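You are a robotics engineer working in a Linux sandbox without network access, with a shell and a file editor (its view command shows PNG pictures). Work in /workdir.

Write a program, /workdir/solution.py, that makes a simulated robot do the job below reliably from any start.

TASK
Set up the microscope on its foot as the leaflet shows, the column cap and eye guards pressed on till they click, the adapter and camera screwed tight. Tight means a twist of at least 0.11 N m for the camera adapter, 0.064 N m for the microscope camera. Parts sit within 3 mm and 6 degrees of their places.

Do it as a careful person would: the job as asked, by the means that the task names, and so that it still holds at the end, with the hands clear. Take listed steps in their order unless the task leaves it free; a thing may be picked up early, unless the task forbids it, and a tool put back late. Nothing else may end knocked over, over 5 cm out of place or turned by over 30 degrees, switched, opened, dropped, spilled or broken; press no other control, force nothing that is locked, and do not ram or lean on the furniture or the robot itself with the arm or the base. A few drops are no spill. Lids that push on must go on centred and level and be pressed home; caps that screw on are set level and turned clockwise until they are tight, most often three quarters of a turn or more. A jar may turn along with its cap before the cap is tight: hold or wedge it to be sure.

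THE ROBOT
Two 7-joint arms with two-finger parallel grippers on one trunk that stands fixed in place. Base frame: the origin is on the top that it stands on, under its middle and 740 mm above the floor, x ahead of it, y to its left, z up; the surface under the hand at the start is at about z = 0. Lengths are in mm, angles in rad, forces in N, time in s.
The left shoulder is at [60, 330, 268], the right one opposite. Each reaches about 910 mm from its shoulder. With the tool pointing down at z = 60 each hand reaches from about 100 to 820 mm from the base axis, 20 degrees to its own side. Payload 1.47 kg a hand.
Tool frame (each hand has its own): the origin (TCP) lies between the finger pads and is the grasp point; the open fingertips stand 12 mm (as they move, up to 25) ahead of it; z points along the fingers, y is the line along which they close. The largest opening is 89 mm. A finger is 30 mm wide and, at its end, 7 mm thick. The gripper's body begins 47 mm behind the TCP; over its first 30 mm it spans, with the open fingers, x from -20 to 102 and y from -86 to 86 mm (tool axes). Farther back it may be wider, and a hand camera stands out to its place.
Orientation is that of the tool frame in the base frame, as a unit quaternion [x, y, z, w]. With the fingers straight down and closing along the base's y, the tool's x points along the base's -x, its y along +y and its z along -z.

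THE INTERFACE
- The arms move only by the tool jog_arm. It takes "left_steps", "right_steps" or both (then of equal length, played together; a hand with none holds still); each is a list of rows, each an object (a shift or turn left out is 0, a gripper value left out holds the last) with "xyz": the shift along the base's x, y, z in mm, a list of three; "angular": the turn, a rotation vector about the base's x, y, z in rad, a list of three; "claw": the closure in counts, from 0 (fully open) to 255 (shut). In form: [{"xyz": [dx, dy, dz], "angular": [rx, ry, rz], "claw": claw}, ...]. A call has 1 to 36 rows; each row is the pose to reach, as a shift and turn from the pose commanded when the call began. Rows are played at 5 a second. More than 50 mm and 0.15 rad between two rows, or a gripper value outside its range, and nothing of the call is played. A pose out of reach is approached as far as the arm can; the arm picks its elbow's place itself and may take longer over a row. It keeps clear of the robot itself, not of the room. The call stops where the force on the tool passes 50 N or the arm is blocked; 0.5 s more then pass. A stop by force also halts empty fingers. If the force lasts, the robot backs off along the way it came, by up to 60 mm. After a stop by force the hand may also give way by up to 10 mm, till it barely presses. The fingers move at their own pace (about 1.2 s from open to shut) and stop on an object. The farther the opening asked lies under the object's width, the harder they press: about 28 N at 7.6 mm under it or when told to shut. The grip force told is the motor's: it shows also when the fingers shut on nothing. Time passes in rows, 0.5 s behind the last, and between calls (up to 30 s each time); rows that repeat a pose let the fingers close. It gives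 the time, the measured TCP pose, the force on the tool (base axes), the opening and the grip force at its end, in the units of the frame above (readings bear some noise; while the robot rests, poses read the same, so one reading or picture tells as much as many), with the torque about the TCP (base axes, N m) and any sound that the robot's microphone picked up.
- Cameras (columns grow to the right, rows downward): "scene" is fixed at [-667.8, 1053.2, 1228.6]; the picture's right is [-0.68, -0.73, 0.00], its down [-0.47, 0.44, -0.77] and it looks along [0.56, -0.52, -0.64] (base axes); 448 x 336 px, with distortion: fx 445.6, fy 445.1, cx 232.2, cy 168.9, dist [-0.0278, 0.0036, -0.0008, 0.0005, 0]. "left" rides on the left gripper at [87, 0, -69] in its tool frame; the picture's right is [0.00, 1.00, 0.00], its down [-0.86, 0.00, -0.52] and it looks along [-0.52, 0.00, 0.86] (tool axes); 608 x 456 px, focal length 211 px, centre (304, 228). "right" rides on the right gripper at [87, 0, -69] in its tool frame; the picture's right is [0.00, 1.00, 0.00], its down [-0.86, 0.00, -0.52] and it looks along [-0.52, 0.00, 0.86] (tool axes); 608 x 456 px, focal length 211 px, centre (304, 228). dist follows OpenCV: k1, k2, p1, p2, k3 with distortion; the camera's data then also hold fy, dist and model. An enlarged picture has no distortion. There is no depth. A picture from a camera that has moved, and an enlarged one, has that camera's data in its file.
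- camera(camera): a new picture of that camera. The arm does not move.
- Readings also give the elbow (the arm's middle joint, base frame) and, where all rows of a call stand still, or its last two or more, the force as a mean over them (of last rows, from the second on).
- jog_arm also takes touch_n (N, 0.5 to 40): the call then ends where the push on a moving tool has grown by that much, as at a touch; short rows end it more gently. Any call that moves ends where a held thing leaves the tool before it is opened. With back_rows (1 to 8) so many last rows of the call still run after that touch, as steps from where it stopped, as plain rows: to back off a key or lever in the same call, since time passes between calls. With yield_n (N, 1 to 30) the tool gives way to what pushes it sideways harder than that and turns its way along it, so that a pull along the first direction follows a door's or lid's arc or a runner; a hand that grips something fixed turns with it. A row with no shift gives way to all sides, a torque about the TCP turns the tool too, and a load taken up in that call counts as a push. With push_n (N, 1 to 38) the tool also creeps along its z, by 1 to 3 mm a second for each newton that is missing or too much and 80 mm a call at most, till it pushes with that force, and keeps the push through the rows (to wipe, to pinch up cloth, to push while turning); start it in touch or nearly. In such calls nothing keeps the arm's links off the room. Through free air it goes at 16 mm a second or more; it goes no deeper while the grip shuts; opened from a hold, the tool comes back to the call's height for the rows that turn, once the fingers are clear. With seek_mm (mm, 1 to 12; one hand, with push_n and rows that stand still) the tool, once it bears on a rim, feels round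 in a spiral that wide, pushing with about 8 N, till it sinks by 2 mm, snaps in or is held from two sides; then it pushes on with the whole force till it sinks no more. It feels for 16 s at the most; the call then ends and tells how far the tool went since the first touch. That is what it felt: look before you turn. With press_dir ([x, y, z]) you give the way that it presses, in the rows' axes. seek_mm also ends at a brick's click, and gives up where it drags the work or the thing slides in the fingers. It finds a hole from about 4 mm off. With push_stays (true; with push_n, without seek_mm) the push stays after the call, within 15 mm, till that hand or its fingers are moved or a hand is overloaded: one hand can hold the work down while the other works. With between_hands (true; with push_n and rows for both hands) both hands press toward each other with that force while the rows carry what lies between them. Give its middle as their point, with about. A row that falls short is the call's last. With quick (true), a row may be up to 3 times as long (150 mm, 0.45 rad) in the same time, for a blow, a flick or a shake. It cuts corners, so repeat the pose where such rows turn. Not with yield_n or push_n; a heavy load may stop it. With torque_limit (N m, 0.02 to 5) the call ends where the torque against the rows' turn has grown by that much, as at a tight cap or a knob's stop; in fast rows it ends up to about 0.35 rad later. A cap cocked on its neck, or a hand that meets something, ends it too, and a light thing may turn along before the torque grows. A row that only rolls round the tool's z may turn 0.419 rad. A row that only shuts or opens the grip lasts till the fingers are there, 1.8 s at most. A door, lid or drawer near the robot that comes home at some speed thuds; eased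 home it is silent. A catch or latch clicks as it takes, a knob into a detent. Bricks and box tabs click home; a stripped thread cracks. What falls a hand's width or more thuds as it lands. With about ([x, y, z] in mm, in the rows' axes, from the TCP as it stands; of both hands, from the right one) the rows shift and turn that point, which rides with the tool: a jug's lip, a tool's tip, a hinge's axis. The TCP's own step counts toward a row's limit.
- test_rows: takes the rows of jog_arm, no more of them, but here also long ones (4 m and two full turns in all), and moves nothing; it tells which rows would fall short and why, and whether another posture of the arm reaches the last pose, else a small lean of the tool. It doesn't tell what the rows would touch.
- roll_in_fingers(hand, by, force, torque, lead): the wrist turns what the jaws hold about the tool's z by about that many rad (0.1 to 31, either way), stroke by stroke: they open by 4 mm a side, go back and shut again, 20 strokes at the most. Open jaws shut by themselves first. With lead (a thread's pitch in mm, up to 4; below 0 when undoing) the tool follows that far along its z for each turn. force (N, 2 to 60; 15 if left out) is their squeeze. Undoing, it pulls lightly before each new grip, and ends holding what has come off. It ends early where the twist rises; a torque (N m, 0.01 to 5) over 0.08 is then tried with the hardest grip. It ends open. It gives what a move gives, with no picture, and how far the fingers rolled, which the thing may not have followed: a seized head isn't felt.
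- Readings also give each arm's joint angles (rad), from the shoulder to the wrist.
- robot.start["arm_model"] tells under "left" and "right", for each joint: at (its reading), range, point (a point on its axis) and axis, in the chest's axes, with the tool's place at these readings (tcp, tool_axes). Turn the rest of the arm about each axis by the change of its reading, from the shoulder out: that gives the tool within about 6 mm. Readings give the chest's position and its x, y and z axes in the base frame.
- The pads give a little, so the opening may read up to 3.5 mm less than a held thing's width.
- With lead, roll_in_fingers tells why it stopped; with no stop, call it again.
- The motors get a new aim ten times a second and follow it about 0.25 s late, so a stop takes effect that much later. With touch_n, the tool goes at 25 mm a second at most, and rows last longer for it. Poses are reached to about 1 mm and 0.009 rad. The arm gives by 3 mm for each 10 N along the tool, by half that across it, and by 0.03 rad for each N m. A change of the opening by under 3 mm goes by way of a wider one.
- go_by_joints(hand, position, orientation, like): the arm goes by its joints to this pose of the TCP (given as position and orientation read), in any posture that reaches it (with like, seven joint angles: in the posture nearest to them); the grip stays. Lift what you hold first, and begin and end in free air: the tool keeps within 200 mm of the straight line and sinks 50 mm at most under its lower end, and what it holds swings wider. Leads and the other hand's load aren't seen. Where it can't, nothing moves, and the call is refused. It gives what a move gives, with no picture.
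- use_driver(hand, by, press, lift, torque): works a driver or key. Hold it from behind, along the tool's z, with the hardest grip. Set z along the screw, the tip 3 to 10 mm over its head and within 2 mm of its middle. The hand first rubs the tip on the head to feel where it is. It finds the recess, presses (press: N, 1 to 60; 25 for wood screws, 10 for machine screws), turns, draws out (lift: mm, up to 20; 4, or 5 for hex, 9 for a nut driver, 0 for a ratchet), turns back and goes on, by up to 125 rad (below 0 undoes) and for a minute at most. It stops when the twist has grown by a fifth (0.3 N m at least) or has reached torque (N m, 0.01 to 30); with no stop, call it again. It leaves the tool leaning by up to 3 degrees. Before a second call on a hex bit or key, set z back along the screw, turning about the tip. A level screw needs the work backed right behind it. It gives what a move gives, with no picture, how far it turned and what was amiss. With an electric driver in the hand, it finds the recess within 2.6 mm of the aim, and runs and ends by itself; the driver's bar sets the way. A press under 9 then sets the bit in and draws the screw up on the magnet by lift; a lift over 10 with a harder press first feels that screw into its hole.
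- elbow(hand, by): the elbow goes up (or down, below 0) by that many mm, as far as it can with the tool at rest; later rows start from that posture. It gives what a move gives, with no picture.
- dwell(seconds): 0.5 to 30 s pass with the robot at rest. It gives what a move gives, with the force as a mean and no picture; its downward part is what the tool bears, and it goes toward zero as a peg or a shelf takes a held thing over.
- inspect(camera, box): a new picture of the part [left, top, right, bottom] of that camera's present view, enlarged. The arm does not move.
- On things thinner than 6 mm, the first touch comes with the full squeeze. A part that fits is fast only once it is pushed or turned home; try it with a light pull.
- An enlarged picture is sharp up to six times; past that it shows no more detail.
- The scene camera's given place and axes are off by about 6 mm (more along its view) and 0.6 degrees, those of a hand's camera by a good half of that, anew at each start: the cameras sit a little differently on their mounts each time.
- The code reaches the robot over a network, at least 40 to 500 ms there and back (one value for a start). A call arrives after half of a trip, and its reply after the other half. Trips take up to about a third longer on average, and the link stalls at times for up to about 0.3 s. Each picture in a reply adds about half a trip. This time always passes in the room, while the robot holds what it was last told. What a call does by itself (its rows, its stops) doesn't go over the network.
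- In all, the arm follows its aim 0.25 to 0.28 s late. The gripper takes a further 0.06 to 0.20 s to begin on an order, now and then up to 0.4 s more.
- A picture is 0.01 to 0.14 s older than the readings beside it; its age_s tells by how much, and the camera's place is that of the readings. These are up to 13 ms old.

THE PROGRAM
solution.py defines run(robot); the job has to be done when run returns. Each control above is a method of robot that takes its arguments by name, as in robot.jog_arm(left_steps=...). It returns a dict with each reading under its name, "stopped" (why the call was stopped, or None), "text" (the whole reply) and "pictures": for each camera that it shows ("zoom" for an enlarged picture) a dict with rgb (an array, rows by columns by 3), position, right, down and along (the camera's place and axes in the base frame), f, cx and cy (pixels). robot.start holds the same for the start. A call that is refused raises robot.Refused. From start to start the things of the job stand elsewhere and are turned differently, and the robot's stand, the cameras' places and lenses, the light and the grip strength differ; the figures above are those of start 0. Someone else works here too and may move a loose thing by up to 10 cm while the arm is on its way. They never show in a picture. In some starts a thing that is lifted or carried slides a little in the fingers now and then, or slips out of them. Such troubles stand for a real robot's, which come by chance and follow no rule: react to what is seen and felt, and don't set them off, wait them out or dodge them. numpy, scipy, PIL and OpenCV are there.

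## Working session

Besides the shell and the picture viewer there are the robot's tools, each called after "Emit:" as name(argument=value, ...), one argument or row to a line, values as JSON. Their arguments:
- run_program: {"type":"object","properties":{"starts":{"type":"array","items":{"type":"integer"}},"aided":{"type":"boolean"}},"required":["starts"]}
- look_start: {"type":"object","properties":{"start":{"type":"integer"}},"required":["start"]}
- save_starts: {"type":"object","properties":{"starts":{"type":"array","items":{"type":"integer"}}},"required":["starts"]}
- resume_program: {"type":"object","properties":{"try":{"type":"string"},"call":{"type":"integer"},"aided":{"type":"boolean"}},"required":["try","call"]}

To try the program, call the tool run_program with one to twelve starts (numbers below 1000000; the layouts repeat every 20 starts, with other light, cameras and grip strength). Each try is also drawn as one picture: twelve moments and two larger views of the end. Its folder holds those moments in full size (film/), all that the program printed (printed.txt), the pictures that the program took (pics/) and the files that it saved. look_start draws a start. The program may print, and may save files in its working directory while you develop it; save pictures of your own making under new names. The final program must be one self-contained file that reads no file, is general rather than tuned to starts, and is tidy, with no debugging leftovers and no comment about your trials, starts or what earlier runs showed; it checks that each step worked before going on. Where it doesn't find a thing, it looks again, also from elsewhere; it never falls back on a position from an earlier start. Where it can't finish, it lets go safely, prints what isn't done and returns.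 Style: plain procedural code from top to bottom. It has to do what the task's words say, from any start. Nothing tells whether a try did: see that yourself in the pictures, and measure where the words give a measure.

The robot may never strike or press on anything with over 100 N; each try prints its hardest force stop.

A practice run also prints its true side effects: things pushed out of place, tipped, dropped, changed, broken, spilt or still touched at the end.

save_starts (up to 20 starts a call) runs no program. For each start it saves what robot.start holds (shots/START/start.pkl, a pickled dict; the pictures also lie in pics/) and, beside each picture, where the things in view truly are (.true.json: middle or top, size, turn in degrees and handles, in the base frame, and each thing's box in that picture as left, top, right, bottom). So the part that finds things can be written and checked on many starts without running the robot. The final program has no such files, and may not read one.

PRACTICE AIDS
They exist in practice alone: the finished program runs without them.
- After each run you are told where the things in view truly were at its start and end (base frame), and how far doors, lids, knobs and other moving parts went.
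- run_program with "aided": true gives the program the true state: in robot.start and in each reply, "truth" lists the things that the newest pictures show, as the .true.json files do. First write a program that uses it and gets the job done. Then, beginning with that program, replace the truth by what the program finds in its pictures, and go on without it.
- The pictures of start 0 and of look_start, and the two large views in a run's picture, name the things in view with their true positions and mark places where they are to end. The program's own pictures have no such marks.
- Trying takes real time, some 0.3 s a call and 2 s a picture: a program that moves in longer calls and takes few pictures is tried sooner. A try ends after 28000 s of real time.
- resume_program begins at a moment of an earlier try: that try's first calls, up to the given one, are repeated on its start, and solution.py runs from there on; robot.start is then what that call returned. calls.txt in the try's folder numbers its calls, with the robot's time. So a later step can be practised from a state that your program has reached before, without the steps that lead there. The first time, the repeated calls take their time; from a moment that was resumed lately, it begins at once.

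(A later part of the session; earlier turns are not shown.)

```bash
cd /workdir; cat src/70_look.py
```

```text
# ------------------------------------------------------------------ getting about and looking

def tidy_elbow(robot, hand):
    """Raises an elbow that has swung out to the side."""
    if abs(readings[hand + '_joint angles'][2]) > 0.7:
        readings.update(robot.elbow(hand=hand, by=150))
        note('elbow', hand, np.array(readings[hand + '_joint angles']), np.array(readings[hand + '_elbow']))


def untangle(robot, hand):
    """Lifts a hand that is stuck, and takes it by its joints to its parking pose."""
    play(robot, hand, line(measured(hand), raised(hand, measured(hand), 400)))
    goal = shifted(parking(hand), [0, 0, 60])
    try:
        readings.update(robot.go_by_joints(hand=hand, position=goal[:3, 3].tolist(), like=posture(hand, goal)[0].tolist(),
                                           orientation=Rotation.from_matrix(goal[:3, :3]).as_quat().tolist()))
    except robot.Refused:
        readings.update(robot.elbow(hand=hand, by=150))
    note('untangled', hand, measured(hand), np.array(readings[hand + '_joint angles']))


def park(robot, hand):
    if not parked(hand):
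        tidy_elbow(robot, hand)
        if not play(robot, hand, route(hand, parking(hand)), 89):
            untangle(robot, hand)


def reachable(robot, hand, tool, way):
    """True if an empty hand can come in to a pose from way off; where not, later plans shun that pose."""
    park(robot, other_hand(hand))
    for _ in range(2):
        tidy_elbow(robot, hand)
        poses = route(hand, shifted(tool, way)) + line(shifted(tool, way), tool)
        reply = robot.test_rows(**rows_for(hand, poses[::-1][::len(poses) // 30 + 1][::-1]))
        if hand + ' hand would fall short' not in reply:
            return True
        note('UNREACHABLE', hand, tool, reply['text'][-260:])
        if parked(hand):
            break
        park(robot, hand)
    failures.append((hand, tool))
    return False


def travel(robot, hand, goal, gap=None, load=None):
    """Takes a hand to a goal, the other hand being parked first. True if it got there, with its load."""
    park(robot, other_hand(hand))
    for attempt in range(2):
        tidy_elbow(robot, hand)
        arrived = play(robot, hand, route(hand, goal, load), gap)
        note('travel', hand, goal, arrived, readings['stopped'], measured(hand)[:3, 3] - goal[:3, 3], np.array(readings[hand + '_joint angles']))
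        if arrived or attempt or 'force' in (readings['stopped'] or '') or load and not holding(hand, load):
            return arrived
        untangle(robot, hand)


def look(robot, hand, points=None):
    """A view from a hand's camera, enlarged to the given points."""
    view = {'hand': hand, 'tool': measured(hand), 'f': robot.start['pictures'][hand]['f'], 'centre': np.array([303.5, 227.5])}
    size = np.array([304., 228.])
    centre, half = size, size
    if points is not None:
        pixels = np.clip(project(view, points)[0], 0, 2 * size)
        half = size * np.clip((np.ptp(pixels, axis=0) / 2 + 14) / size, 1 / 6, 1).max()
        centre = np.clip((pixels.min(0) + pixels.max(0)) / 2, half, 2 * size - half)
    picture = robot.inspect(camera=hand, box=np.append(centre - half, centre + half).tolist())['pictures']['zoom']
    return view_of(hand, picture, readings[hand + '_position'], readings[hand + '_finger_gap'])


def bounds(kind, pose, margin=0):
    """Points that enclose a part."""
    return carry(pose, corners(kind) + margin * np.sign(corners(kind) - middle(kind)))


def neighbours(thing):
    return [(other['kind'], other['pose']) for other in things
            if other is not thing and other['kind'] + thing['kind'] != 'footfoot' and norm(centre_of(other) - centre_of(thing)) < 260]


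def survey(robot):
    """Pictures of the whole table from both hands."""
    views = []
    for hand in HANDS:
        high = shifted(measured(hand), [0, 0, max(0, 320 - measured(hand)[2, 3])])
        play(robot, hand, line(measured(hand), high) + arc(hand, high, parking(hand)), 89)
        views.append(look(robot, hand))
    for hand in HANDS:
        side = SIDE[hand]
        for x, y, yaw in ((300, 243, -90), (490, 137, 90), (490, 487, 90)):
            goal = hanging(x, side * y, 320, side * yaw)
            play(robot, hand, arc(hand, measured(hand), goal) + [goal])
            views.append(look(robot, hand))
        if hand == HANDS[0]:
            play(robot, hand, arc(hand, measured(hand), parking(hand)))
    return views


def look_at(robot, hands, point, earlier):
    """Takes one of these hands to where its camera sees a point, from another side than the earlier poses.

    Gives that hand, or None.
    """
    for _ in range(4):
        best = 9, None, None
        for hand, height, away, yaw in itertools.product(hands, (215, 300, 390), (0, 80, 160, 240), range(0, 360, 30)):
            tool = hanging(point[0], point[1], height, yaw) @ frame(away - 20)
            cost = away / 200 + (height - 215) / 150 + 0.4 * parked(hand) + 2 * sum(1 + tool[:3, 0] @ T[:3, 0] for T in earlier)
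            extra, found = best_stance(hand, tool[None], 89, 0 * UP, things, min(4, best[0] - cost))
            if found is not None:
                best = cost + extra, hand, tool
        _, hand, tool = best
        if hand is None:
            break
        if reachable(robot, hand, tool, 0 * UP):
            earlier.append(tool)
            return hand if travel(robot, hand, tool, 89) and play(robot, hand, [tool]) else None
    return None


def calibrate(robot, foot, far_views):
    """Finds how the cameras sit on their mounts, from far views and new close ones of the foot. True if that is it."""
    views = []
    for hand in HANDS[::-1]:
        earlier = []
        for _ in range(3):
            if look_at(robot, [hand], centre_of(foot), earlier):
                views.append(look(robot, hand, bounds('foot', foot['pose'])))
    for hand in HANDS:
        fits = []
        for pose, offset in itertools.product(turned(foot['pose'], 2), [0 * UP, *np.diag([5, 5, 9]), *-np.diag([5, 5, 9])]):
            mounts[hand] = MOUNT @ frame(*offset)
            pose, support = fit_resting([view for view in views if view['hand'] == hand], 'foot', pose, 7, calibrate=True)
            fits.append((support - norm(step_to(MOUNT, mounts[hand])) / 200, pose, mounts[hand]))
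        _, foot['pose'], mounts[hand] = max(fits, key=lambda fit: fit[0])
    foot['pose'], support = fit_resting(views + far_views, 'foot', foot['pose'], 3, calibrate=True)
    note('calibrated', foot['pose'], support, [inv(MOUNT) @ mounts[hand] for hand in HANDS])
    return support > SEEN


def get_to_know(robot):
    """Finds the table, the foot, the loose parts and what else is in the way. True if the foot was found."""
    views = survey(robot)
    for hand in HANDS:
        learn_table_tint(hand, [view for view in views if view['hand'] == hand])
    find_table(views)
    for _, pose in spot(views, 'foot', np.eye(4), room['table'])[:3]:
        mounts.update(left=MOUNT, right=MOUNT)
        foot = {'kind': 'foot', 'pose': fit_resting(views, 'foot', pose, 7)[0], 'on': None}
        things[:] = [foot]
        map_clutter(views)
        if calibrate(robot, foot, views):
            built.append(foot)
            take_stock(views, 0.58, [0])
            take_stock(views, 0.42, [0, -20, 20, -40, 40])
            map_clutter(views)
            note(room['table'], [(thing['kind'], thing['pose']) for thing in things], [kind for kind in GRIPS if wanted(kind)])
            return True
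    return False


def claims_in(view, kind, place):
    """Where the colours round a place suggest a part, in any rest, on the table or on the foot; the likeliest first."""
    region, claims = np.repeat(place[:2], 2) + [-190, 190, -190, 190], []
    known = loose() if kind == 'foot' else things
    levels = {'foot': [0], 'board': [0, STAND, 18, 31]}.get(kind, [0, 18.5])
    for level, rest in itertools.product(levels, rests(kind)[:1 if kind == 'foot' else None]):
        if level < 15 or norm(place[:2] - centre_of(built[0])[:2]) < 250:
            for score, pose in spot([view], kind, shifted(rest, level * UP), region, known)[:4]:
                thing = {'kind': kind, 'pose': pose}
                beneath = np.append(centre_of(thing)[:2], level - 2)
                borne = level < 15 or any(distance_to(SHAPES[part['kind']], carry(inv(part['pose']), beneath)) < 3 for part in built)
                if score > 0.5 and borne and not any(overlaps(thing, other) for other in known):
                    claims.append((score, thing))
    return [thing for _, thing in sorted(claims, key=lambda claim: -claim[0])]


def recognise(robot, hand, kind, place):
    """Looks round a place for a part from where a hand is. Gives its pose if a closer look confirms one, else None."""
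    claims = claims_in(look(robot, hand), kind, place)
    for _ in range(3):
        near = [thing for thing in claims if norm(centre_of(thing) - centre_of(claims[0])) < 1.3 * radius(kind)]
        claims = [thing for thing in claims if all(thing is not other for other in near)]
        if near:
            view = look(robot, hand, bounds(kind, near[0]['pose'], 12))
            fits = [hunt_loose(view, thing) for thing in near[:6]]
            note('recognise', kind, fits)
            pose, margin = max(((pose, support - SEEN - 0.12 * (pose[2, 2] < 0.999)) for pose, support in fits), key=lambda fit: fit[1])
            if margin > 0:
                return pose
    return None


def search(robot, kind, place, hand=None):
    """Looks for a part at a place, first from where a hand is, then from other sides and all over the table."""
    x0, x1, y0, y1 = np.clip(room['table'], [0, 0, -800, -800], 800)
    grid = itertools.product(np.linspace(x0 + 100, x1 - 140, 3), np.linspace(y0 + 100, y1 - 100, 6))
    earlier = []
    for k, point in enumerate([place[:2]] * 3 + sorted(map(np.array, grid), key=lambda point: norm(point - place[:2]))):
        if k or not hand:
            hand = look_at(robot, HANDS, point, earlier if k < 3 else [])
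        pose = hand and recognise(robot, hand, kind, point)
        if pose is None:
            continue
        if kind == 'foot':
            shift_fitted(built[0], pose @ inv(built[0]['pose']))
        else:
            things.append({'kind': kind, 'pose': pose})
            room['clutter'][norm(GRID - centre_of(things[-1])[:2]) < radius(kind) + 25] = 0
        return True
    return False


def hunt_loose(view, thing):
    """Fits a loose part that has slid or turned on what it rests on, or else leans on something."""
    fit = functools.partial(hunt_edges, view, thing['kind'], axes=frame(*centre_of(thing)), others=neighbours(thing))
    pose, support = fit(thing['pose'], spread=[4, 4, 0.04, 0.02, 0.02, 6])
    if 0.25 < support < 0.68:
        leaning = fit(pose, spread=[2.5, 2.5, 3, 7, 7, 4])
        if leaning[1] > support + 0.12:
            return leaning
    return pose, support


def shift_fitted(thing, change):
    """Moves a fitted part, and all that is built on it."""
    thing['pose'] = change @ thing['pose']
    for other in things:
        if other.get('on') is thing:
            shift_fitted(other, change)


def measure_fitted(view, thing):
    """Brings a fitted part's pose up to date, after that of the part that bears it. True if it was seen."""
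    for part in filter(None, (thing['on'], thing)):
        axes = part['pose'] @ frame(*middle(part['kind']))
        pose, support = hunt_edges(view, part['kind'], part['pose'], axes, [1.6, 1.6, 0.8, 0.6, 0.6, 1.5], neighbours(part))
        note('  measured', part['kind'], inv(axes) @ pose @ frame(*middle(part['kind'])), support)
        if support > SEEN:
            shift_fitted(part, pose @ inv(part['pose']))
    return support > SEEN


def measure_held(view, thing):
    """Measures how a part lies between the fingers. True if it was seen."""
    pose, support = hunt_edges(view, thing['kind'], view['tool'] @ thing['held'], view['tool'] @ frame(z=12),
                               [4, 0.4, 6, 0.3, 8, 0.5])
    note('  held', thing['kind'], inv(view['tool']) @ pose @ inv(thing['held']), support)
    if support > SEEN:
        thing.update(pose=pose, held=inv(view['tool']) @ pose)
    return support > SEEN


def measure_seated(view, thing, step, seat):
    """Looks for a part in its seat or on the way into it. True if it was seen."""
    fits = []
    for lift in np.linspace(0, step['depth'], int(step['depth'] / 8) + 2):
        pose = seat @ frame(z=lift)
        fits.append(hunt_edges(view, thing['kind'], pose, pose @ frame(*middle(thing['kind'])),
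                               [1.5, 1.5, 3, 2, 2, 2], neighbours(thing)))
        if fits[-1][1] > 0.75:
            break
    pose, support = max(fits, key=lambda fit: fit[1])
    note('  seated', thing['kind'], inv(seat) @ pose, support)
    if support > SEEN:
        thing.update(pose=pose, way=seat[:3, 2] * max(step['depth'] + HOVER - (inv(seat) @ pose)[2, 3], 50))
    return support > SEEN
```

```bash
cd /workdir; cat src/80_job.py; cat dev/hook.py dev/mk.sh
```

```text
# ------------------------------------------------------------------ handling

def grip_to(robot, hand, gap):
    play(robot, hand, [measured(hand)], gap)


def holding(hand, thing):
    return 'held' in thing and -4 < readings[hand + '_finger_gap'] - thing['width'] < 3


def forget(thing):
    things[:] = [other for other in things if other is not thing]


def let_go(robot, hand, thing, way):
    """Opens the fingers a little and draws the hand back by way."""
    grip_to(robot, hand, min(89, max(thing['width'], readings[hand + '_finger_gap']) + 10))
    thing.pop('held', None)
    goal = shifted(measured(hand), way)
    play(robot, hand, line(measured(hand), goal, 15) + [goal])


def take(robot, plan):
    """Looks at a part from just above it, grips it and lifts it. True if the hand holds it."""
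    hand, thing = plan['hand'], plan['thing']
    kind, way, gap = thing['kind'], way_out(thing), min(89, plan['width'] + SPARE)
    thing.update(pose=plan['start'], width=plan['width'])
    tool = thing['pose'] @ plan['tool']
    if not travel(robot, hand, shifted(tool, way), gap):
        failures.append((hand, tool))
        return False
    settle(robot, hand, shifted(tool, way), 3)
    if 'way' not in thing:
        pose, support = hunt_loose(look(robot, hand, bounds(kind, thing['pose'], 3)), thing)
        note('seen', kind, pose, support, apart(pose, thing['pose']))
        if support < SEEN:
            forget(thing)
            search(robot, kind, centre_of(thing), hand)
            return False
        if SYMMETRY[kind] > 4:
            pose = pose @ frame(yaw=-np.degrees(turn_of(inv(thing['pose']) @ pose)[2]))
        thing['pose'], (distance, angle) = pose, apart(pose, thing['pose'])
        if distance > 6 or angle > 10:
            return False
    tool = thing['pose'] @ plan['tool']
    above = shifted(tool, way)
    if kind == 'board' and abs(thing['pose'][2, 3] - STAND) > 3:
        play(robot, hand, line(measured(hand), above) + line(above, shifted(tool, -2.5 * UP), 3), touch_n=3)
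    elif play(robot, hand, line(measured(hand), above) + line(above, tool, 5), touch_n=6):
        settle(robot, hand, tool, 1.2)
    if apart(measured(hand), tool)[0] < 4:
        grip_to(robot, hand, 0)
        thing['held'] = inv(measured(hand)) @ thing['pose']
        thing['held'][1, 3] = inv(plan['tool'])[1, 3]
        note('gripped', measured(hand)[:3, 3] - tool[:3, 3], readings[hand + '_finger_gap'], readings[hand + '_grasp_force'], np.array(readings[hand + '_ft_force']))
        if holding(hand, thing):
            play(robot, hand, line(tool, shifted(tool, thing.pop('way', [0, 0, 30])), 10))
        if holding(hand, thing):
            return True
    note('MISSED', kind, readings['stopped'], measured(hand)[:3, 3] - tool[:3, 3], readings[hand + '_finger_gap'])
    failures.append((hand, tool))
    let_go(robot, hand, thing, (above - measured(hand))[:3, 3])
    thing.pop('way', None)
    return False


def set_down(robot, hand, thing, pose):
    """Stands a held part on the table in a pose, feeling for the table. True if it did."""
    if not travel(robot, hand, shifted(pose, [0, 0, 35]) @ inv(thing['held']), load=thing):
        failures.append((hand, pose @ inv(thing['held'])))
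        return False
    play(robot, hand, [measured(hand)])
    measure_held(look(robot, hand, bounds(thing['kind'], measured(hand) @ thing['held'], 6)), thing)
    above, below = (shifted(pose, [0, 0, z]) @ inv(thing['held']) for z in (20, -4))
    play(robot, hand, line(measured(hand), above, 8) + line(above, below, 2.5), touch_n=4)
    note('set down', thing['kind'], measured(hand) @ thing['held'], said())
    if not holding(hand, thing):
        return False
    thing['pose'] = pose
    let_go(robot, hand, thing, -50 * measured(hand)[:3, 2])
    return True


def put_aside(robot, hand, thing):
    """Stands a held part on a free spot, in whichever turn suits the hand."""
    for place in free_spots(thing):
        if holding(hand, thing):
            poses = upright_at(thing['kind'], place)
            _, k = best_stance(hand, poses @ inv(thing['held']), thing['width'] + 10, np.array([0, 0, 40.]),
                               [other for other in things if other is not thing], 12)
            if k is not None:
                set_down(robot, hand, thing, poses[k])


def press(robot, hand, axis, force, **options):
    """Pushes against an axis' direction. True if a click was heard."""
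    play(robot, hand, [measured(hand)] * 7, push_n=force, press_dir=(-axis).tolist(), **options)
    return clicked()


def clicked():
    return 'snap' in readings.pop('heard', '')


def screw_on(robot, hand, thing, step):
    """Turns a held part clockwise in strokes. True once its thread has run home and twice resisted with the step's torque."""
    key, resisted, total = hand + " joints allow a turn about the tool's z of", False, 0
    for _ in range(14):
        start = measured(hand)
        part = start @ thing['held']
        angles = np.arange(0.05, 0.8, 0.05) if resisted else np.arange(0.08, min(np.pi, readings[key][0] - 0.3), 0.08)
        rows = [part @ frame(yaw=-np.degrees(angle)) @ inv(thing['held']) for angle in angles]
        play(robot, hand, rows, push_n=5, torque_limit=step['torque'])
        total += apart(start, measured(hand))[1]
        note('turned', apart(start, measured(hand))[1], total, measured(hand), np.array(readings[hand + '_wrist_torque']), np.array(readings[hand + '_ft_force']), readings[key], said())
        stopped = 'torque' in (readings['stopped'] or '')
        if stopped and resisted and total > 270:
            return True
        resisted = stopped
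        grip_to(robot, hand, 72)
        part = measured(hand) @ thing['held']
        angles = np.arange(0, min(np.pi * (readings[key][0] < 3.5), -readings[key][1] - 0.3) // (np.pi / 2) * 90 + 1, 7.5)
        play(robot, hand, [part @ frame(yaw=angle) @ inv(thing['held']) for angle in angles])
        grip_to(robot, hand, 0)
        if not holding(hand, thing):
            break
    return False


def insert(robot, hand, thing, step):
    """Lowers a held part into its seat, feels for the way in if need be and presses it home. True if it is."""
    seat = seat_of(step)
    axis, home = seat[:3, 2], seat @ inv(thing['held'])

    def to_go(tag=None):
        off = carry(inv(seat), (measured(hand) @ thing['held'])[:3, 3])
        if tag:
            note(tag, off, np.array(readings[hand + '_ft_force']) @ seat[:3, :3], np.array(readings[hand + '_wrist_torque']) @ seat[:3, :3], readings[hand + '_finger_gap'], said())
        return off[2] - step.get('short', 0)

    start, entered, stop = (shifted(home, axis * z) for z in (step['depth'] + 3.5, step['depth'] - 5, step.get('short', -3)))
    play(robot, hand, line(measured(hand), start, 6))
    settle(robot, hand, start, 0.7)
    to_go('aligned')
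    readings.pop('heard', None)
    play(robot, hand, line(start, entered, 1.5) + line(entered, stop, 5), touch_n=5)
    click = clicked()
    to_go('touch')
    stalls = 0
    while holding(hand, thing) and not click and to_go() > 1.2 and stalls < 2:
        before = to_go()
        if stalls == 0:
            click = press(robot, hand, axis, 8, **({'yield_n': 1} if step['depth'] - before > 8 and before > 6 else {}))
        elif before > 1.5 + step.get('thread', 0) and step['depth'] > 3:
            click = press(robot, hand, axis, step['force'], seek_mm=3)
        to_go('seek' if stalls else 'push')
        stalls = stalls + 1 if to_go() > before - 1 else 0
    for force in (step['force'], step['force'] + 6) if 'click' in step else ():
        if holding(hand, thing) and not click:
            click = press(robot, hand, axis, force)
            to_go('press')
    if not holding(hand, thing):
        return False
    if 'click' in step:
        return click
    if 'torque' in step:
        return to_go() < step['thread'] + 1.5 and screw_on(robot, hand, thing, step)
    if to_go() > 1.5:
        view = look(robot, hand, bounds(thing['kind'], measured(hand) @ thing['held'], 6))
        measure_held(view, thing)
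    return -3 < to_go() < 1.5


def put(robot, hand, thing, step):
    """Brings a held part to its place on the part that bears it, and fits it. True if that worked."""
    lift = frame(z=step['depth'] + HOVER)
    if travel(robot, hand, seat_of(step) @ lift @ inv(thing['held']), load=thing):
        for _ in range(3):
            play(robot, hand, [measured(hand)])
            thing['pose'] = measured(hand) @ thing['held']
            mouth = carry(seat_of(step) @ lift, corners(thing['kind']) * [1.4, 1.4, 0] - [0, 0, 30])
            view = look(robot, hand, np.vstack([bounds(thing['kind'], thing['pose'], 3), mouth]))
            if not (holding(hand, thing) and measure_held(view, thing) and measure_fitted(view, built[step['on']])):
                break
            if insert(robot, hand, thing, step):
                return True
            if not holding(hand, thing):
                break
            rise = step['depth'] + HOVER - (inv(seat_of(step)) @ measured(hand) @ thing['held'])[2, 3]
            play(robot, hand, line(measured(hand), shifted(measured(hand), seat_of(step)[:3, 2] * rise), 5), yield_n=1)
    return False


def in_place(thing, seat, slack):
    off = inv(seat) @ thing['pose']
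    point = middle(thing['kind'])
    angle = np.degrees(np.arccos(min(off[2, 2], 1))) if SYMMETRY[thing['kind']] > 2 else apart(seat, thing['pose'])[1]
    return norm(carry(off, point) - point) < slack and angle < 2 * slack


def seated(robot, hand, thing, step, last, slack):
    """Looks at a seat after the hand has left it. None if the part isn't seen there, else whether it sits home."""
    view = look(robot, hand, np.vstack([bounds(thing['kind'], seat_of(step), 8), bounds(thing['kind'], last)]))
    thing['pose'] = seat_of(step)
    measure_fitted(view, built[step['on']])
    thing['pose'] = seat_of(step)
    return in_place(thing, seat_of(step), slack) if measure_seated(view, thing, step, seat_of(step)) else None


def check_foot(robot):
    """Makes sure that the foot stands where it is thought to, and finds it again if not."""
    foot = built[0]
    hand = look_at(robot, HANDS, centre_of(foot), [])
    if hand and not measure_fitted(look(robot, hand, bounds('foot', foot['pose'], 5)), foot):
        search(robot, 'foot', centre_of(foot), hand)


def next_carry(robot, step):
    """The easiest carry toward a step that the arm can really make, or None."""
    for _ in range(20):
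        plan = plan_step(step)
        note('PLAN', step['kind'], plan['cost'], plan.get('hand'), plan.get('tool'), plan.get('relay') and (plan['thing']['kind'], plan['end']))
        if 'hand' not in plan:
            break
        if (reachable(robot, plan['hand'], plan['end'] @ plan['tool'], plan['way_in'])
                and reachable(robot, plan['hand'], plan['start'] @ plan['tool'], way_out(plan['thing']))):
            return plan
    return None


def carry_out(robot, plan, step):
    """Makes one planned carry and sees what came of it. True if the step's part then sits in its place."""
    hand, thing = plan['hand'], plan['thing']
    fitted = set_down(robot, hand, thing, plan['end']) if plan.get('relay') else put(robot, hand, thing, step)
    if not fitted and holding(hand, thing):
        failures.append((hand, plan['end'] @ plan['tool']))
        put_aside(robot, hand, thing)
        if 'held' not in thing:
            check_foot(robot)
    if 'held' not in thing:
        return False
    last = measured(hand) @ thing['held']
    note('RELEASE' if fitted else 'LOST', last, readings[hand + '_finger_gap'], said())
    let_go(robot, hand, thing, 55 * (seat_of(step)[:3, 2] if fitted else UP))
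    if not plan.get('relay') and norm((last - seat_of(step))[:2, 3]) < 60:
        home = seated(robot, hand, thing, step, last, 4 if fitted else 2.5)
        if fitted if 'click' in step or 'torque' in step else home:
            thing['on'] = built[step['on']]
            built.append(thing)
            return True
        if home is not None:
            return False
    forget(thing)
    search(robot, thing['kind'], last[:3, 3], hand)
    return False


def do_step(robot, step):
    """Fits the part of one step, trying again as things turn out. True if it sits in its place."""
    kind, place, puzzled = step['kind'], centre_of(built[0]), False
    failures.clear()
    for _ in range(12):
        if not loose(kind) and not search(robot, kind, place):
            break
        plan = next_carry(robot, step)
        if plan:
            if take(robot, plan) and carry_out(robot, plan, step):
                return True
        elif puzzled:
            break
        else:
            puzzled, place = True, centre_of(loose(kind)[0])
            forget(loose(kind)[0])
            failures.clear()
            search(robot, kind, place)
    return False


# ------------------------------------------------------------------ the job

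# The leaflet's steps: each part, the number of the step whose part bears it, its seat on that part,
# how far before the seat the two first meet, and the push that brings it home.
STEPS = [{'kind': 'clamp', 'on': 0, 'seat': frame(0, -15, 18), 'depth': 2, 'force': 10},
         {'kind': 'board', 'on': 1, 'seat': frame(z=12.5), 'depth': 2.5, 'force': 5},
         {'kind': 'lamp', 'on': 0, 'seat': frame(-64, -15, 18), 'depth': 13.3, 'force': 15},
         {'kind': 'lamp', 'on': 0, 'seat': frame(64, -15, 18, 180), 'depth': 13.3, 'force': 15},
         {'kind': 'column', 'on': 0, 'seat': frame(0, 80, 18), 'depth': 60, 'force': 15},
         {'kind': 'sleeve', 'on': 5, 'seat': frame(z=60), 'depth': 134, 'force': 10, 'short': 48},
         {'kind': 'bracket', 'on': 5, 'seat': frame(z=96), 'depth': 98, 'force': 15},
         {'kind': 'cap', 'on': 5, 'seat': frame(z=186), 'depth': 8, 'force': 20, 'click': True},
         {'kind': 'zoom', 'on': 7, 'seat': frame(0, -95, -11.7), 'depth': 30, 'force': 12},
         {'kind': 'head', 'on': 9, 'seat': frame(z=83), 'depth': 13, 'force': 12},
         {'kind': 'eyepiece', 'on': 10, 'seat': TUBES[0] @ frame(z=-20), 'depth': 20, 'force': 12},
         {'kind': 'eyepiece', 'on': 10, 'seat': TUBES[1] @ frame(z=-20), 'depth': 20, 'force': 12},
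         {'kind': 'guard', 'on': 11, 'seat': frame(z=44), 'depth': 5, 'force': 16, 'click': True},
         {'kind': 'guard', 'on': 12, 'seat': frame(z=44), 'depth': 5, 'force': 16, 'click': True},
         {'kind': 'adapter', 'on': 10, 'seat': frame(0, 22.4, 50), 'depth': 5, 'force': 8, 'thread': 3, 'torque': 0.15},
         {'kind': 'camera', 'on': 15, 'seat': frame(z=27.4, yaw=-4), 'depth': 7.1, 'force': 8, 'thread': 3, 'torque': 0.09}]


def clear_hands(robot):
    """Puts down whatever a hand still holds, and parks both."""
    for hand in sorted(HANDS, key=parked):
        for thing in loose():
            if holding(hand, thing):
                put_aside(robot, hand, thing)
        park(robot, hand)


def run(robot):
    readings.update(robot.start)
    mounts.update(left=MOUNT, right=MOUNT)
    try:
        if get_to_know(robot):
            for kind in filter(wanted, SHAPES):
                search(robot, kind, centre_of(built[0]))
            while len(built) <= len(STEPS) and do_step(robot, STEPS[len(built) - 1]):
                pass
    except robot.Refused as reason:
        print('The robot refused a call:', reason)
    if built:
        clear_hands(robot)
    undone = ['foot'] * (not built) + [step['kind'] for step in STEPS[max(0, len(built) - 1):]]
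    print('Not done: ' + ', '.join(undone) if undone else 'The microscope is set up.')

# ---- dev hook
import warnings as _w; _w.filterwarnings("ignore", "Gimbal")
import pickle as _pk, time as _tm, traceback as _tb, resource as _rs
class _Rec:
    def __init__(s, robot):
        s._r = robot; s.start = robot.start; s.Refused = robot.Refused; s.n = 0
        s.f = open('calls.pkl', 'wb'); _pk.dump(('start', {}, s._pack(robot.start)), s.f)
    def _pack(s, r):
        r = dict(r)
        if r.get('pictures'):
            r['pictures'] = {k: {**p, 'rgb': cv2.imencode('.png', p['rgb'])[1]} for k, p in r['pictures'].items()}
        return r
    def __getattr__(s, name):
        def call(**k):
            s.n += 1
            try: r = getattr(s._r, name)(**k)
            except s.Refused as e:
                _pk.dump((name, k, ('refused', str(e))), s.f); s.f.flush(); note('REFUSED', name, e); raise
            _pk.dump((name, k, s._pack(r)), s.f); s.f.flush()
            return r
        return call
_log = []; _rec = []
def note(*a):
    def f(x):
        if isinstance(x, np.ndarray) and x.shape == (4, 4):
            return str(np.round(x[:3, 3], 1).tolist()) + str(np.round(Rotation.from_matrix(x[:3, :3]).as_euler('ZYX', degrees=True), 1).tolist())
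        if isinstance(x, (np.ndarray, float, np.floating)): return str(np.round(np.asarray(x, float), 2).tolist())
        if isinstance(x, (tuple, list)): return '(' + ' '.join(map(f, x)) + ')'
        return str(x)
    _log[0].write('%d t%.0f ' % (_rec[0].n if _rec else 0, readings.get('time', 0)) + ' '.join(map(f, a)) + '\n'); _log[0].flush()
def said():
    return ' | '.join(l for l in readings['text'].split('\n') if not l.startswith(('time', 'left', 'right', 'chest')))[:300]
_run = run
def run(robot):
    _log[:] = [open('log.txt', 'w')]; _rec[:] = [_Rec(robot)]; t = _tm.time(); c = _tm.process_time()
    try: _run(_rec[0])
    except Exception: note(_tb.format_exc()); print(_tb.format_exc()[-600:])
    note('END real %.0f cpu %.0f rss %d' % (_tm.time() - t, _tm.process_time() - c, _rs.getrusage(0).ru_maxrss // 1024))
import copy as _cp, os as _os
_do_step = do_step
def do_step(robot, step):
    _pk.dump(dict(things=things, built=built, room=room, mounts=mounts, table_tints=table_tints,
                  f={h: robot.start['pictures'][h]['f'] for h in HANDS}), open('state_%d.pkl' % robot.n, 'wb'))
    note('STEP', len(built), step['kind'], _tm.strftime('%H:%M:%S'), 'cpu %.0f rss %d' % (_tm.process_time(), _rs.getrusage(0).ru_maxrss // 1024))
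    ok = _do_step(robot, step)
    return ok and len(built) < globals().get('STOP', 99)
if globals().get('STATE'):
    def get_to_know(robot):
        s = _pk.load(open(STATE, 'rb'))
        things[:] = s['things']; built[:] = s['built']; room.update(s['room']); mounts.update(s['mounts']); table_tints.update(s['table_tints'])
        robot.start['pictures'] = {h: {'f': s['f'][h]} for h in HANDS}
        return True
#!/bin/bash
# mk.sh [state file] [stop at len(built)] [extra.py]
cd /workdir; { cat src/*.py; [ -n "$1" ] && echo "STATE = '/workdir/$1'"; [ -n "$2" ] && echo "STOP = $2"; [ -n "$3" ] && cat $3; cat dev/hook.py; } > solution.py; python -m py_compile solution.py && python -m pyflakes solution.py 2>/dev/null | head
```

```bash
cd /workdir; grep -n "STEP" runs/021_start52/log.txt; awk '/STEP 6/{p=1} p' runs/021_start52/log.txt | cut -c1-260 | head -70
```

```text
17:60 t158 STEP 1 clamp 22:35:55 cpu 168 rss 221
33:79 t229 STEP 2 board 22:37:24 cpu 175 rss 221
55:111 t324 STEP 3 lamp 22:40:55 cpu 212 rss 221
68:129 t362 STEP 4 lamp 22:41:58 cpu 219 rss 221
133:241 t666 STEP 5 column 22:52:41 cpu 318 rss 221
149:259 t706 STEP 6 sleeve 22:53:40 cpu 326 rss 221
259 t706 STEP 6 sleeve 22:53:40 cpu 326 rss 221
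259 t706 PLAN sleeve 1.05 left [0.0, -0.0, 49.0][0.0, 0.0, 180.0] None
262 t715 travel left [347.6, 356.2, 124.0][-6.9, -0.0, -180.0] True None [1.7, 0.69, -0.86] [0.47, -0.55, -0.59, 2.79, -0.4, 0.86, 0.1]
263 t715 seen sleeve [348.2, 356.2, -0.0][-6.7, 0.0, 0.0] 0.89 (0.61 0.29)
265 t722 gripped [-0.31, 0.63, 0.39] 36.9 27.6 [0.1, -0.2, -0.2]
267 t729 travel left [363.5, 31.3, 274.5][17.3, 0.1, -179.9] True None [-0.79, 0.03, 1.91] [0.67, -0.17, 0.11, 2.09, 0.02, 1.23, 1.07]
269 t730   held sleeve [0.0, 0.1, 0.1][0.0, -0.3, 0.0] 0.87
269 t730   measured foot [0.1, 0.0, -0.2][0.0, -0.0, 0.1] 0.8
269 t730   measured column [0.4, -0.0, 0.7][0.1, -0.4, -0.1] 0.84
270 t735 aligned [0.31, -0.35, 137.3] [0.48, -0.15, 0.1] [0.01, -0.03, -0.0] 36.9 
272 t741 touch [0.09, 0.28, 47.7] [0.45, -0.56, -0.7] [-0.01, -0.05, -0.02] 36.9 
272 t741 RELEASE [363.4, 31.5, 127.4][17.8, 0.1, -0.2] 36.9 
275 t744   measured foot [0.1, -0.4, 1.6][0.1, -0.5, 0.2] 0.83
275 t744   measured column [1.1, 0.7, -0.4][-1.0, -0.4, -0.1] 0.88
275 t744   seated sleeve [-0.7, -0.4, -4.0][0.5, 0.8, -0.0] 0.95
275 t744 PLAN sleeve 16 None None None
278 t776 travel left [381.3, 41.2, 215.0][-150.0, 0.0, -180.0] True None [-0.18, -0.26, 0.4] [0.85, -0.11, -0.12, 2.2, -0.02, 1.05, -1.87]
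281 t777 recognise sleeve (([260.5, 189.7, 18.4][-89.8, -0.1, -90.0] 0.53) ([296.5, 186.5, 23.3][97.6, -89.8, -97.6] 0.5) ([271.2, 189.0, 1.7][1.8, 3.9, 9.6] 0.54) ([272.4, 205.5, 0.0][4.1, 0.0, -0.0] 0.22) ([254.3, 200.0, 18.4][-65.2, -0.1, -90.0] 0.17) ([287
282 t777 UNREACHABLE left [346.6, 21.2, 215.0][30.0, 0.0, 180.0] left hand would fall short: row 15, 16 (row 15: joint 1, 7 at its end (1 is at the shoulder); short by 1.0 mm and 0.838 rad; another posture of the arm reaches the last pose)
288 t810 travel left [346.6, 21.2, 215.0][30.0, 0.0, 180.0] True None [-2.14, -1.66, -1.2] [0.39, -0.16, 0.42, 2.24, 0.08, 1.05, 1.28]
291 t810 recognise sleeve (([260.8, 192.2, 18.4][-90.0, -0.1, -90.0] 0.4) ([279.8, 169.9, 23.4][-1.0, -89.8, -89.1] 0.26) ([279.7, 194.5, -0.0][90.0, -0.0, -0.0] 0.35) ([273.8, 186.7, 18.3][-10.2, -0.1, -90.0] 0.14) ([278.6, 184.2, 23.4][1.1, -89.8, -91.4] 0.2
294 t832 travel left [364.0, 51.2, 215.0][-90.0, 0.0, 180.0] True None [-0.26, -0.16, 2.0] [0.53, -0.18, 0.2, 2.26, 0.04, 1.05, -0.86]
297 t833 recognise sleeve (([300.8, 181.6, 23.4][84.7, -89.8, -85.0] 0.26) ([296.6, 186.4, 18.3][90.1, -0.1, -90.0] 0.36) ([283.7, 189.3, -0.0][180.0, -0.0, -0.0] 0.44) ([261.4, 189.9, 18.4][-120.8, -0.1, -90.0] 0.17) ([282.3, 206.4, 23.4][178.7, -89.8, -89.7]
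299 t851 travel left [357.5, -29.7, 215.0][-120.0, 0.0, -180.0] True None [-0.8, 1.18, 0.5] [0.62, 0.0, 0.26, 2.08, 0.0, 1.06, -1.21]
302 t853 recognise sleeve (([344.6, 87.3, 18.3][-98.7, -0.1, -90.0] 0.8) ([371.4, 92.4, -0.0][109.2, -0.0, -0.0] 0.86) ([389.4, 58.4, 18.9][59.7, 3.3, 1.7] 0.77) ([344.6, 87.3, 19.2][21.2, -89.9, 150.1] 0.85))
302 t853 PLAN sleeve 1.72 right [6.0, -0.0, 52.3][-0.0, 15.0, 180.0] None
306 t870 UNREACHABLE right [369.4, 98.1, 52.3][109.2, 15.0, 180.0] right hand would fall short: row 16, 17, 18, 19, 20, 21, 22 (row 16: joint 7 at its end (1 is at the shoulder); short by 16.0 mm and 1.553 rad; another posture of the arm reaches the last pose)
306 t870 PLAN sleeve 2.06 left [0.0, 0.0, 49.0][-0.0, 0.0, 180.0] None
310 t885 travel left [371.4, 92.4, 123.9][-70.8, 0.0, -180.0] True None [-0.19, -1.62, 0.67] [0.51, -0.1, 0.14, 2.47, 0.02, 0.77, -0.6]
311 t885 seen sleeve [376.8, 78.9, -0.0][-69.5, 0.0, 0.0] 0.14 (14.56 1.26)
313 t885 recognise sleeve (([282.2, 202.7, 0.0][37.7, 0.0, -0.0] 0.12) ([254.6, 181.1, 18.3][-58.8, -0.1, -90.0] 0.87) ([279.9, 220.7, 23.4][-175.1, -89.9, -95.0] 0.45) ([295.4, 188.8, -0.0][0.2, -0.0, 0.0] 0.14) ([265.3, 206.2, 23.4][-111.8, -89.8, -83.6] 0.2
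313 t885 PLAN sleeve 3.05 right [0.0, 11.5, 27.4][-90.0, -60.0, -180.0] (sleeve [470.0, 210.0, 0.0][-150.0, 0.0, 0.0])
316 t907 UNREACHABLE right [475.8, 200.0, 27.4][120.0, -60.0, 180.0] right hand would fall short: row 22, 23, 24, 25, 26, 27, 28, 29 (row 22: the arm is stretched; short by 27.0 mm and 3.072 rad; another posture of the arm reaches the last pose)
316 t907 PLAN sleeve 3.35 right [0.0, 11.5, 27.4][-90.0, -60.0, -180.0] (sleeve [490.0, 340.0, 0.0][105.0, 0.0, 0.0])
320 t926 travel right [278.0, 195.3, 104.9][31.1, 30.0, 179.8] True None [3.0, 3.09, 1.12] [0.83, 0.95, 0.44, 1.05, -0.06, 1.64, 0.64]
322 t927 seen sleeve [256.9, 188.5, 18.3][123.1, 0.1, 90.0] 0.19 (7.82 1.94)
324 t927 recognise sleeve (([289.7, 220.4, -0.0][174.2, -0.0, -0.0] 0.28) ([284.7, 216.9, 18.4][-90.6, -0.1, -90.0] 0.33) ([312.3, 209.2, 23.4][0.9, -89.8, -89.6] 0.24) ([312.8, 207.7, 18.4][30.5, -0.1, -90.0] 0.13) ([281.7, 216.9, 1.4][90.5, 0.6, -12.6] 0.47)
326 t947 travel right [270.0, 170.4, 215.0][90.0, 0.0, 180.0] True None [-0.36, -0.61, -0.8] [0.57, 0.32, 0.69, 1.76, -0.22, 1.15, -0.25]
329 t948 recognise sleeve (([272.2, 240.4, 8.5][-179.6, 4.4, -87.3] 0.55) ([268.5, 185.4, 23.4][0.2, -89.8, -90.0] 0.24) ([270.4, 218.4, 18.4][-179.2, -0.1, -90.0] 0.23) ([278.9, 200.0, -4.1][89.4, 7.6, -5.5] 0.46) ([294.3, 221.8, 23.8][-159.1, -85.3, 159.6] 0
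332 t972 UNREACHABLE left [270.0, 210.4, 215.0][-90.0, 0.0, 180.0] left hand would fall short: row 16, 17, 18, 19 (row 16: the arm would meet the robot's body; short by 6.0 mm and 1.204 rad; another posture of the arm reaches the last pose)
333 t972 UNREACHABLE left [270.0, 130.4, 215.0][-90.0, 0.0, 180.0] left hand would fall short: row 16, 17, 18, 19 (row 16: the arm would meet the robot's body; short by 8.0 mm and 1.379 rad; another posture of the arm reaches the last pose)
336 t992 travel right [260.0, 207.7, 215.0][-60.0, 0.0, 180.0] True None [-2.16, 0.87, 0.2] [0.63, 0.45, 0.73, 1.61, -0.31, 1.2, 2.47]
339 t993 recognise sleeve (([297.6, 185.6, 22.1][-81.2, -81.1, 81.2] 0.59) ([273.8, 190.1, 18.4][-0.1, -0.1, -90.0] 0.29) ([273.8, 169.7, 18.3][-0.2, -0.1, -90.0] 0.4) ([283.1, 218.0, 24.2][-51.6, -71.8, 142.0] 0.49) ([279.2, 203.0, 0.0][90.5, 0.0, 0.0] 0.28) 
340 t1010 elbow right [0.74, 0.41, 0.57, 1.61, -0.23, 1.18, 2.41] [159.9, -201.1, 518.5]
341 t1010 UNREACHABLE right [367.5, 202.0, 215.0][180.0, 0.0, 180.0] right hand would fall short: row 15, 16, 17, 18, 19, 20, 21 (row 15: joint 7 at its end (1 is at the shoulder); short by 3.0 mm and 1.571 rad; another posture of the arm reaches the last pose
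344 t1020 UNREACHABLE right [367.5, 202.0, 215.0][180.0, 0.0, 180.0] right hand would fall short: row 16, 17, 18, 19, 20, 21, 22, 23, 24, 25, 26 (row 16: joint 7 at its end (1 is at the shoulder); short by 10.0 mm and 1.222 rad; another posture of the arm reac
345 t1020 UNREACHABLE left [364.8, 212.0, 215.0][-150.0, 0.0, -180.0] left hand would fall short: row 16, 17 (row 16: the arm would meet the robot's body; short by 1.0 mm and 0.122 rad; another posture of the arm reaches the last pose)
348 t1038 travel left [327.5, 202.0, 215.0][-0.0, 0.0, 180.0] True None [0.3, 0.9, -1.7] [0.28, -0.6, 0.14, 2.62, 0.09, 1.13, 0.36]
351 t1039 recognise sleeve (([267.7, 196.8, 27.6][-90.0, -0.5, -112.3] 0.56) ([280.5, 198.3, 0.0][76.3, -0.0, -0.0] 0.23) ([288.7, 198.3, 23.4][0.7, -89.8, -91.0] 0.24) ([295.6, 216.8, 23.4][152.3, -89.8, -90.6] 0.14) ([273.0, 203.3, 18.4][-2.9, -0.1, -90.0] 0
353 t1055 travel left [90.0, 184.7, 215.0][60.0, 0.0, 180.0] True None [0.8, -0.88, 2.0] [0.93, -1.36, 0.28, 2.89, 0.27, 1.61, 2.05]
356 t1056 recognise sleeve (([283.3, 217.1, 18.4][89.7, -0.1, -90.0] 0.4) ([256.0, 225.2, 18.4][-179.9, -0.1, -90.0] 0.21) ([264.0, 215.5, 0.0][77.9, 0.0, 0.0] 0.28) ([259.3, 222.0, 23.4][-170.0, -89.8, -90.0] 0.17) ([241.1, 204.0, 23.4][-41.5, -89.8, -94.3] 0
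357 t1056 UNREACHABLE left [357.5, -29.7, 215.0][-120.0, 0.0, -180.0] left hand would fall short: row 15, 16 (row 15: joint 7 at its end (1 is at the shoulder); short by 5.0 mm and 1.99 rad; another posture of the arm reaches the last pose)
360 t1079 elbow left [-0.68, -0.49, -0.26, 2.17, -0.12, 1.45, 0.68] [-22.3, 281.8, 552.2]
361 t1079 UNREACHABLE left [357.5, -29.7, 215.0][-120.0, 0.0, -180.0] left hand would fall short: row 16, 17, 18, 19, 20, 21 (row 16: joint 7 at its end (1 is at the shoulder); short by 11.0 mm and 1.204 rad; another posture of the arm reaches the last pose)
364 t1092 travel left [330.2, -57.0, 215.0][30.0, 0.0, 180.0] True None [-1.18, 1.9, -0.1] [0.19, 0.02, 0.77, 2.06, -0.01, 1.06, 1.48]
367 t1098 elbow left [0.2, 0.03, 0.77, 2.05, -0.03, 1.07, 1.51] [99.6, 285.9, 559.6]
369 t1100 elbow left [0.2, 0.03, 0.77, 2.05, -0.03, 1.07, 1.51] [99.6, 285.9, 559.6]
371 t1106 travel left [347.5, 471.0, 215.0][-90.0, 0.0, 180.0] True None [0.4, -1.5, 0.9] [-0.13, -0.52, -0.28, 2.54, -0.16, 1.12, -1.88]
374 t1107 recognise sleeve (([352.4, 453.6, 23.4][91.8, -89.8, -91.9] 0.3) ([316.5, 458.6, 18.4][-90.1, -0.1, -90.0] 0.36) ([337.4, 458.6, 0.0][90.1, 0.0, 0.0] 0.19) ([342.7, 441.3, 18.4][64.8, -0.1, -90.0] 0.21) ([337.5, 458.6, 0.0][90.2, 0.0, -0.0] 0.19) ([3
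375 t1107 recognise sleeve (([333.3, 578.6, 23.4][-176.6, -89.8, -92.2] 0.23) ([316.6, 555.2, 9.4][-89.9, -3.6, -89.3] 0.58) ([334.4, 558.3, 0.0][89.4, -0.0, 0.0] 0.18))
376 t1107 recognise sleeve (([395.9, 436.7, 23.4][-16.9, -89.8, -91.1] 0.13))
379 t1131 travel left [120.0, -47.0, 215.0][180.0, 0.0, 180.0] True None [-0.8, -2.6, -1.2] [0.6, -0.37, 0.74, 2.36, 0.29, 1.08, -1.97]
382 t1132 recognise sleeve (([87.8, 32.0, 18.4][90.2, -0.1, -90.0] 0.24) ([51.2, 29.9, 23.3][-60.3, -89.8, -85.1] 0.07) ([64.5, 36.7, -0.0][180.0, 0.0, 0.0] 0.22) ([86.7, 3.3, 23.4][91.7, -89.8, -91.9] 0.3))
383 t1144 elbow left [0.76, -0.34, 0.6, 2.36, 0.22, 1.08, -1.92] [-0.2, 347.5, 558.8]
387 t1158 travel left [90.0, 468.3, 215.0][-60.0, 0.0, 180.0] True None [-0.5, -0.52, -0.6] [-0.37, -1.64, -0.51, 2.86, -0.54, 1.88, -1.56]
390 t1159 recognise sleeve (([244.0, 452.9, 23.4][-87.3, -89.8, -93.2] 0.26) ([279.2, 454.9, 18.4][90.2, -0.1, -90.0] 0.2) ([262.9, 458.3, 0.0][90.1, 0.0, 0.0] 0.38) ([242.7, 437.8, 18.4][-12.9, -0.1, -90.0] 0.19) ([263.9, 452.7, 23.3][81.5, -89.8, -82.6] 0.2)
391 t1159 recognise sleeve (([262.9, 548.2, 0.0][90.0, -0.0, -0.0] 0.37) ([225.7, 544.2, 18.4][-75.2, -0.1, -90.0] 0.11) ([280.4, 549.7, 18.4][90.0, -0.1, -90.0] 0.27))
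394 t1184 travel left [605.0, 219.3, 215.0][-120.0, 0.0, -180.0] True None [-1.7, -0.72, -2.2] [1.04, 0.48, -1.02, 1.7, 0.44, 1.21, -2.18]
397 t1192 elbow left [0.71, 0.36, -0.6, 1.68, 0.22, 1.17, -2.04] [190.2, 257.1, 527.1]
399 t1196 travel left [585.0, -29.7, 215.0][-60.0, 0.0, 180.0] True None [2.5, 1.18, 1.3] [0.97, 0.68, -0.59, 1.22, 0.36, 1.34, -0.64]
```

```bash
cd /workdir; awk '/STEP 4/{p=1} p' runs/021_start55/log.txt | cut -c1-330 | head -60; cat runs/021_start55/printed.txt
```

```text
140 t380 STEP 4 lamp 22:43:56 cpu 237 rss 215
140 t380 PLAN lamp 16 None None None
144 t408 travel right [515.9, -288.8, 215.0][-120.0, 0.0, -180.0] True None [0.88, -0.84, -0.9] [-0.36, -0.02, 0.45, 2.1, 0.01, 1.06, 2.17]
147 t408 recognise lamp (([508.2, -270.5, 12.3][-92.7, 75.9, 1.0] 0.9) ([507.6, -278.5, 17.3][-95.1, -76.5, -178.9] 0.59) ([506.8, -291.4, 17.3][85.0, -76.5, -179.0] 0.37) ([505.2, -291.8, 12.3][60.1, 75.9, 1.0] 0.17) ([499.4, -293.7, 12.3][-9.6, 75.9, 1.0] 0.35) ([508.8, -294.1, 19.5][175.9, 0.3, 101.1] 0.28))
147 t408 PLAN lamp 16 None None None
148 t431 END real 1578 cpu 264 rss 215
Not done: lamp, column, sleeve, bracket, cap, zoom, head, eyepiece, eyepiece, guard, guard, adapter, camera
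```

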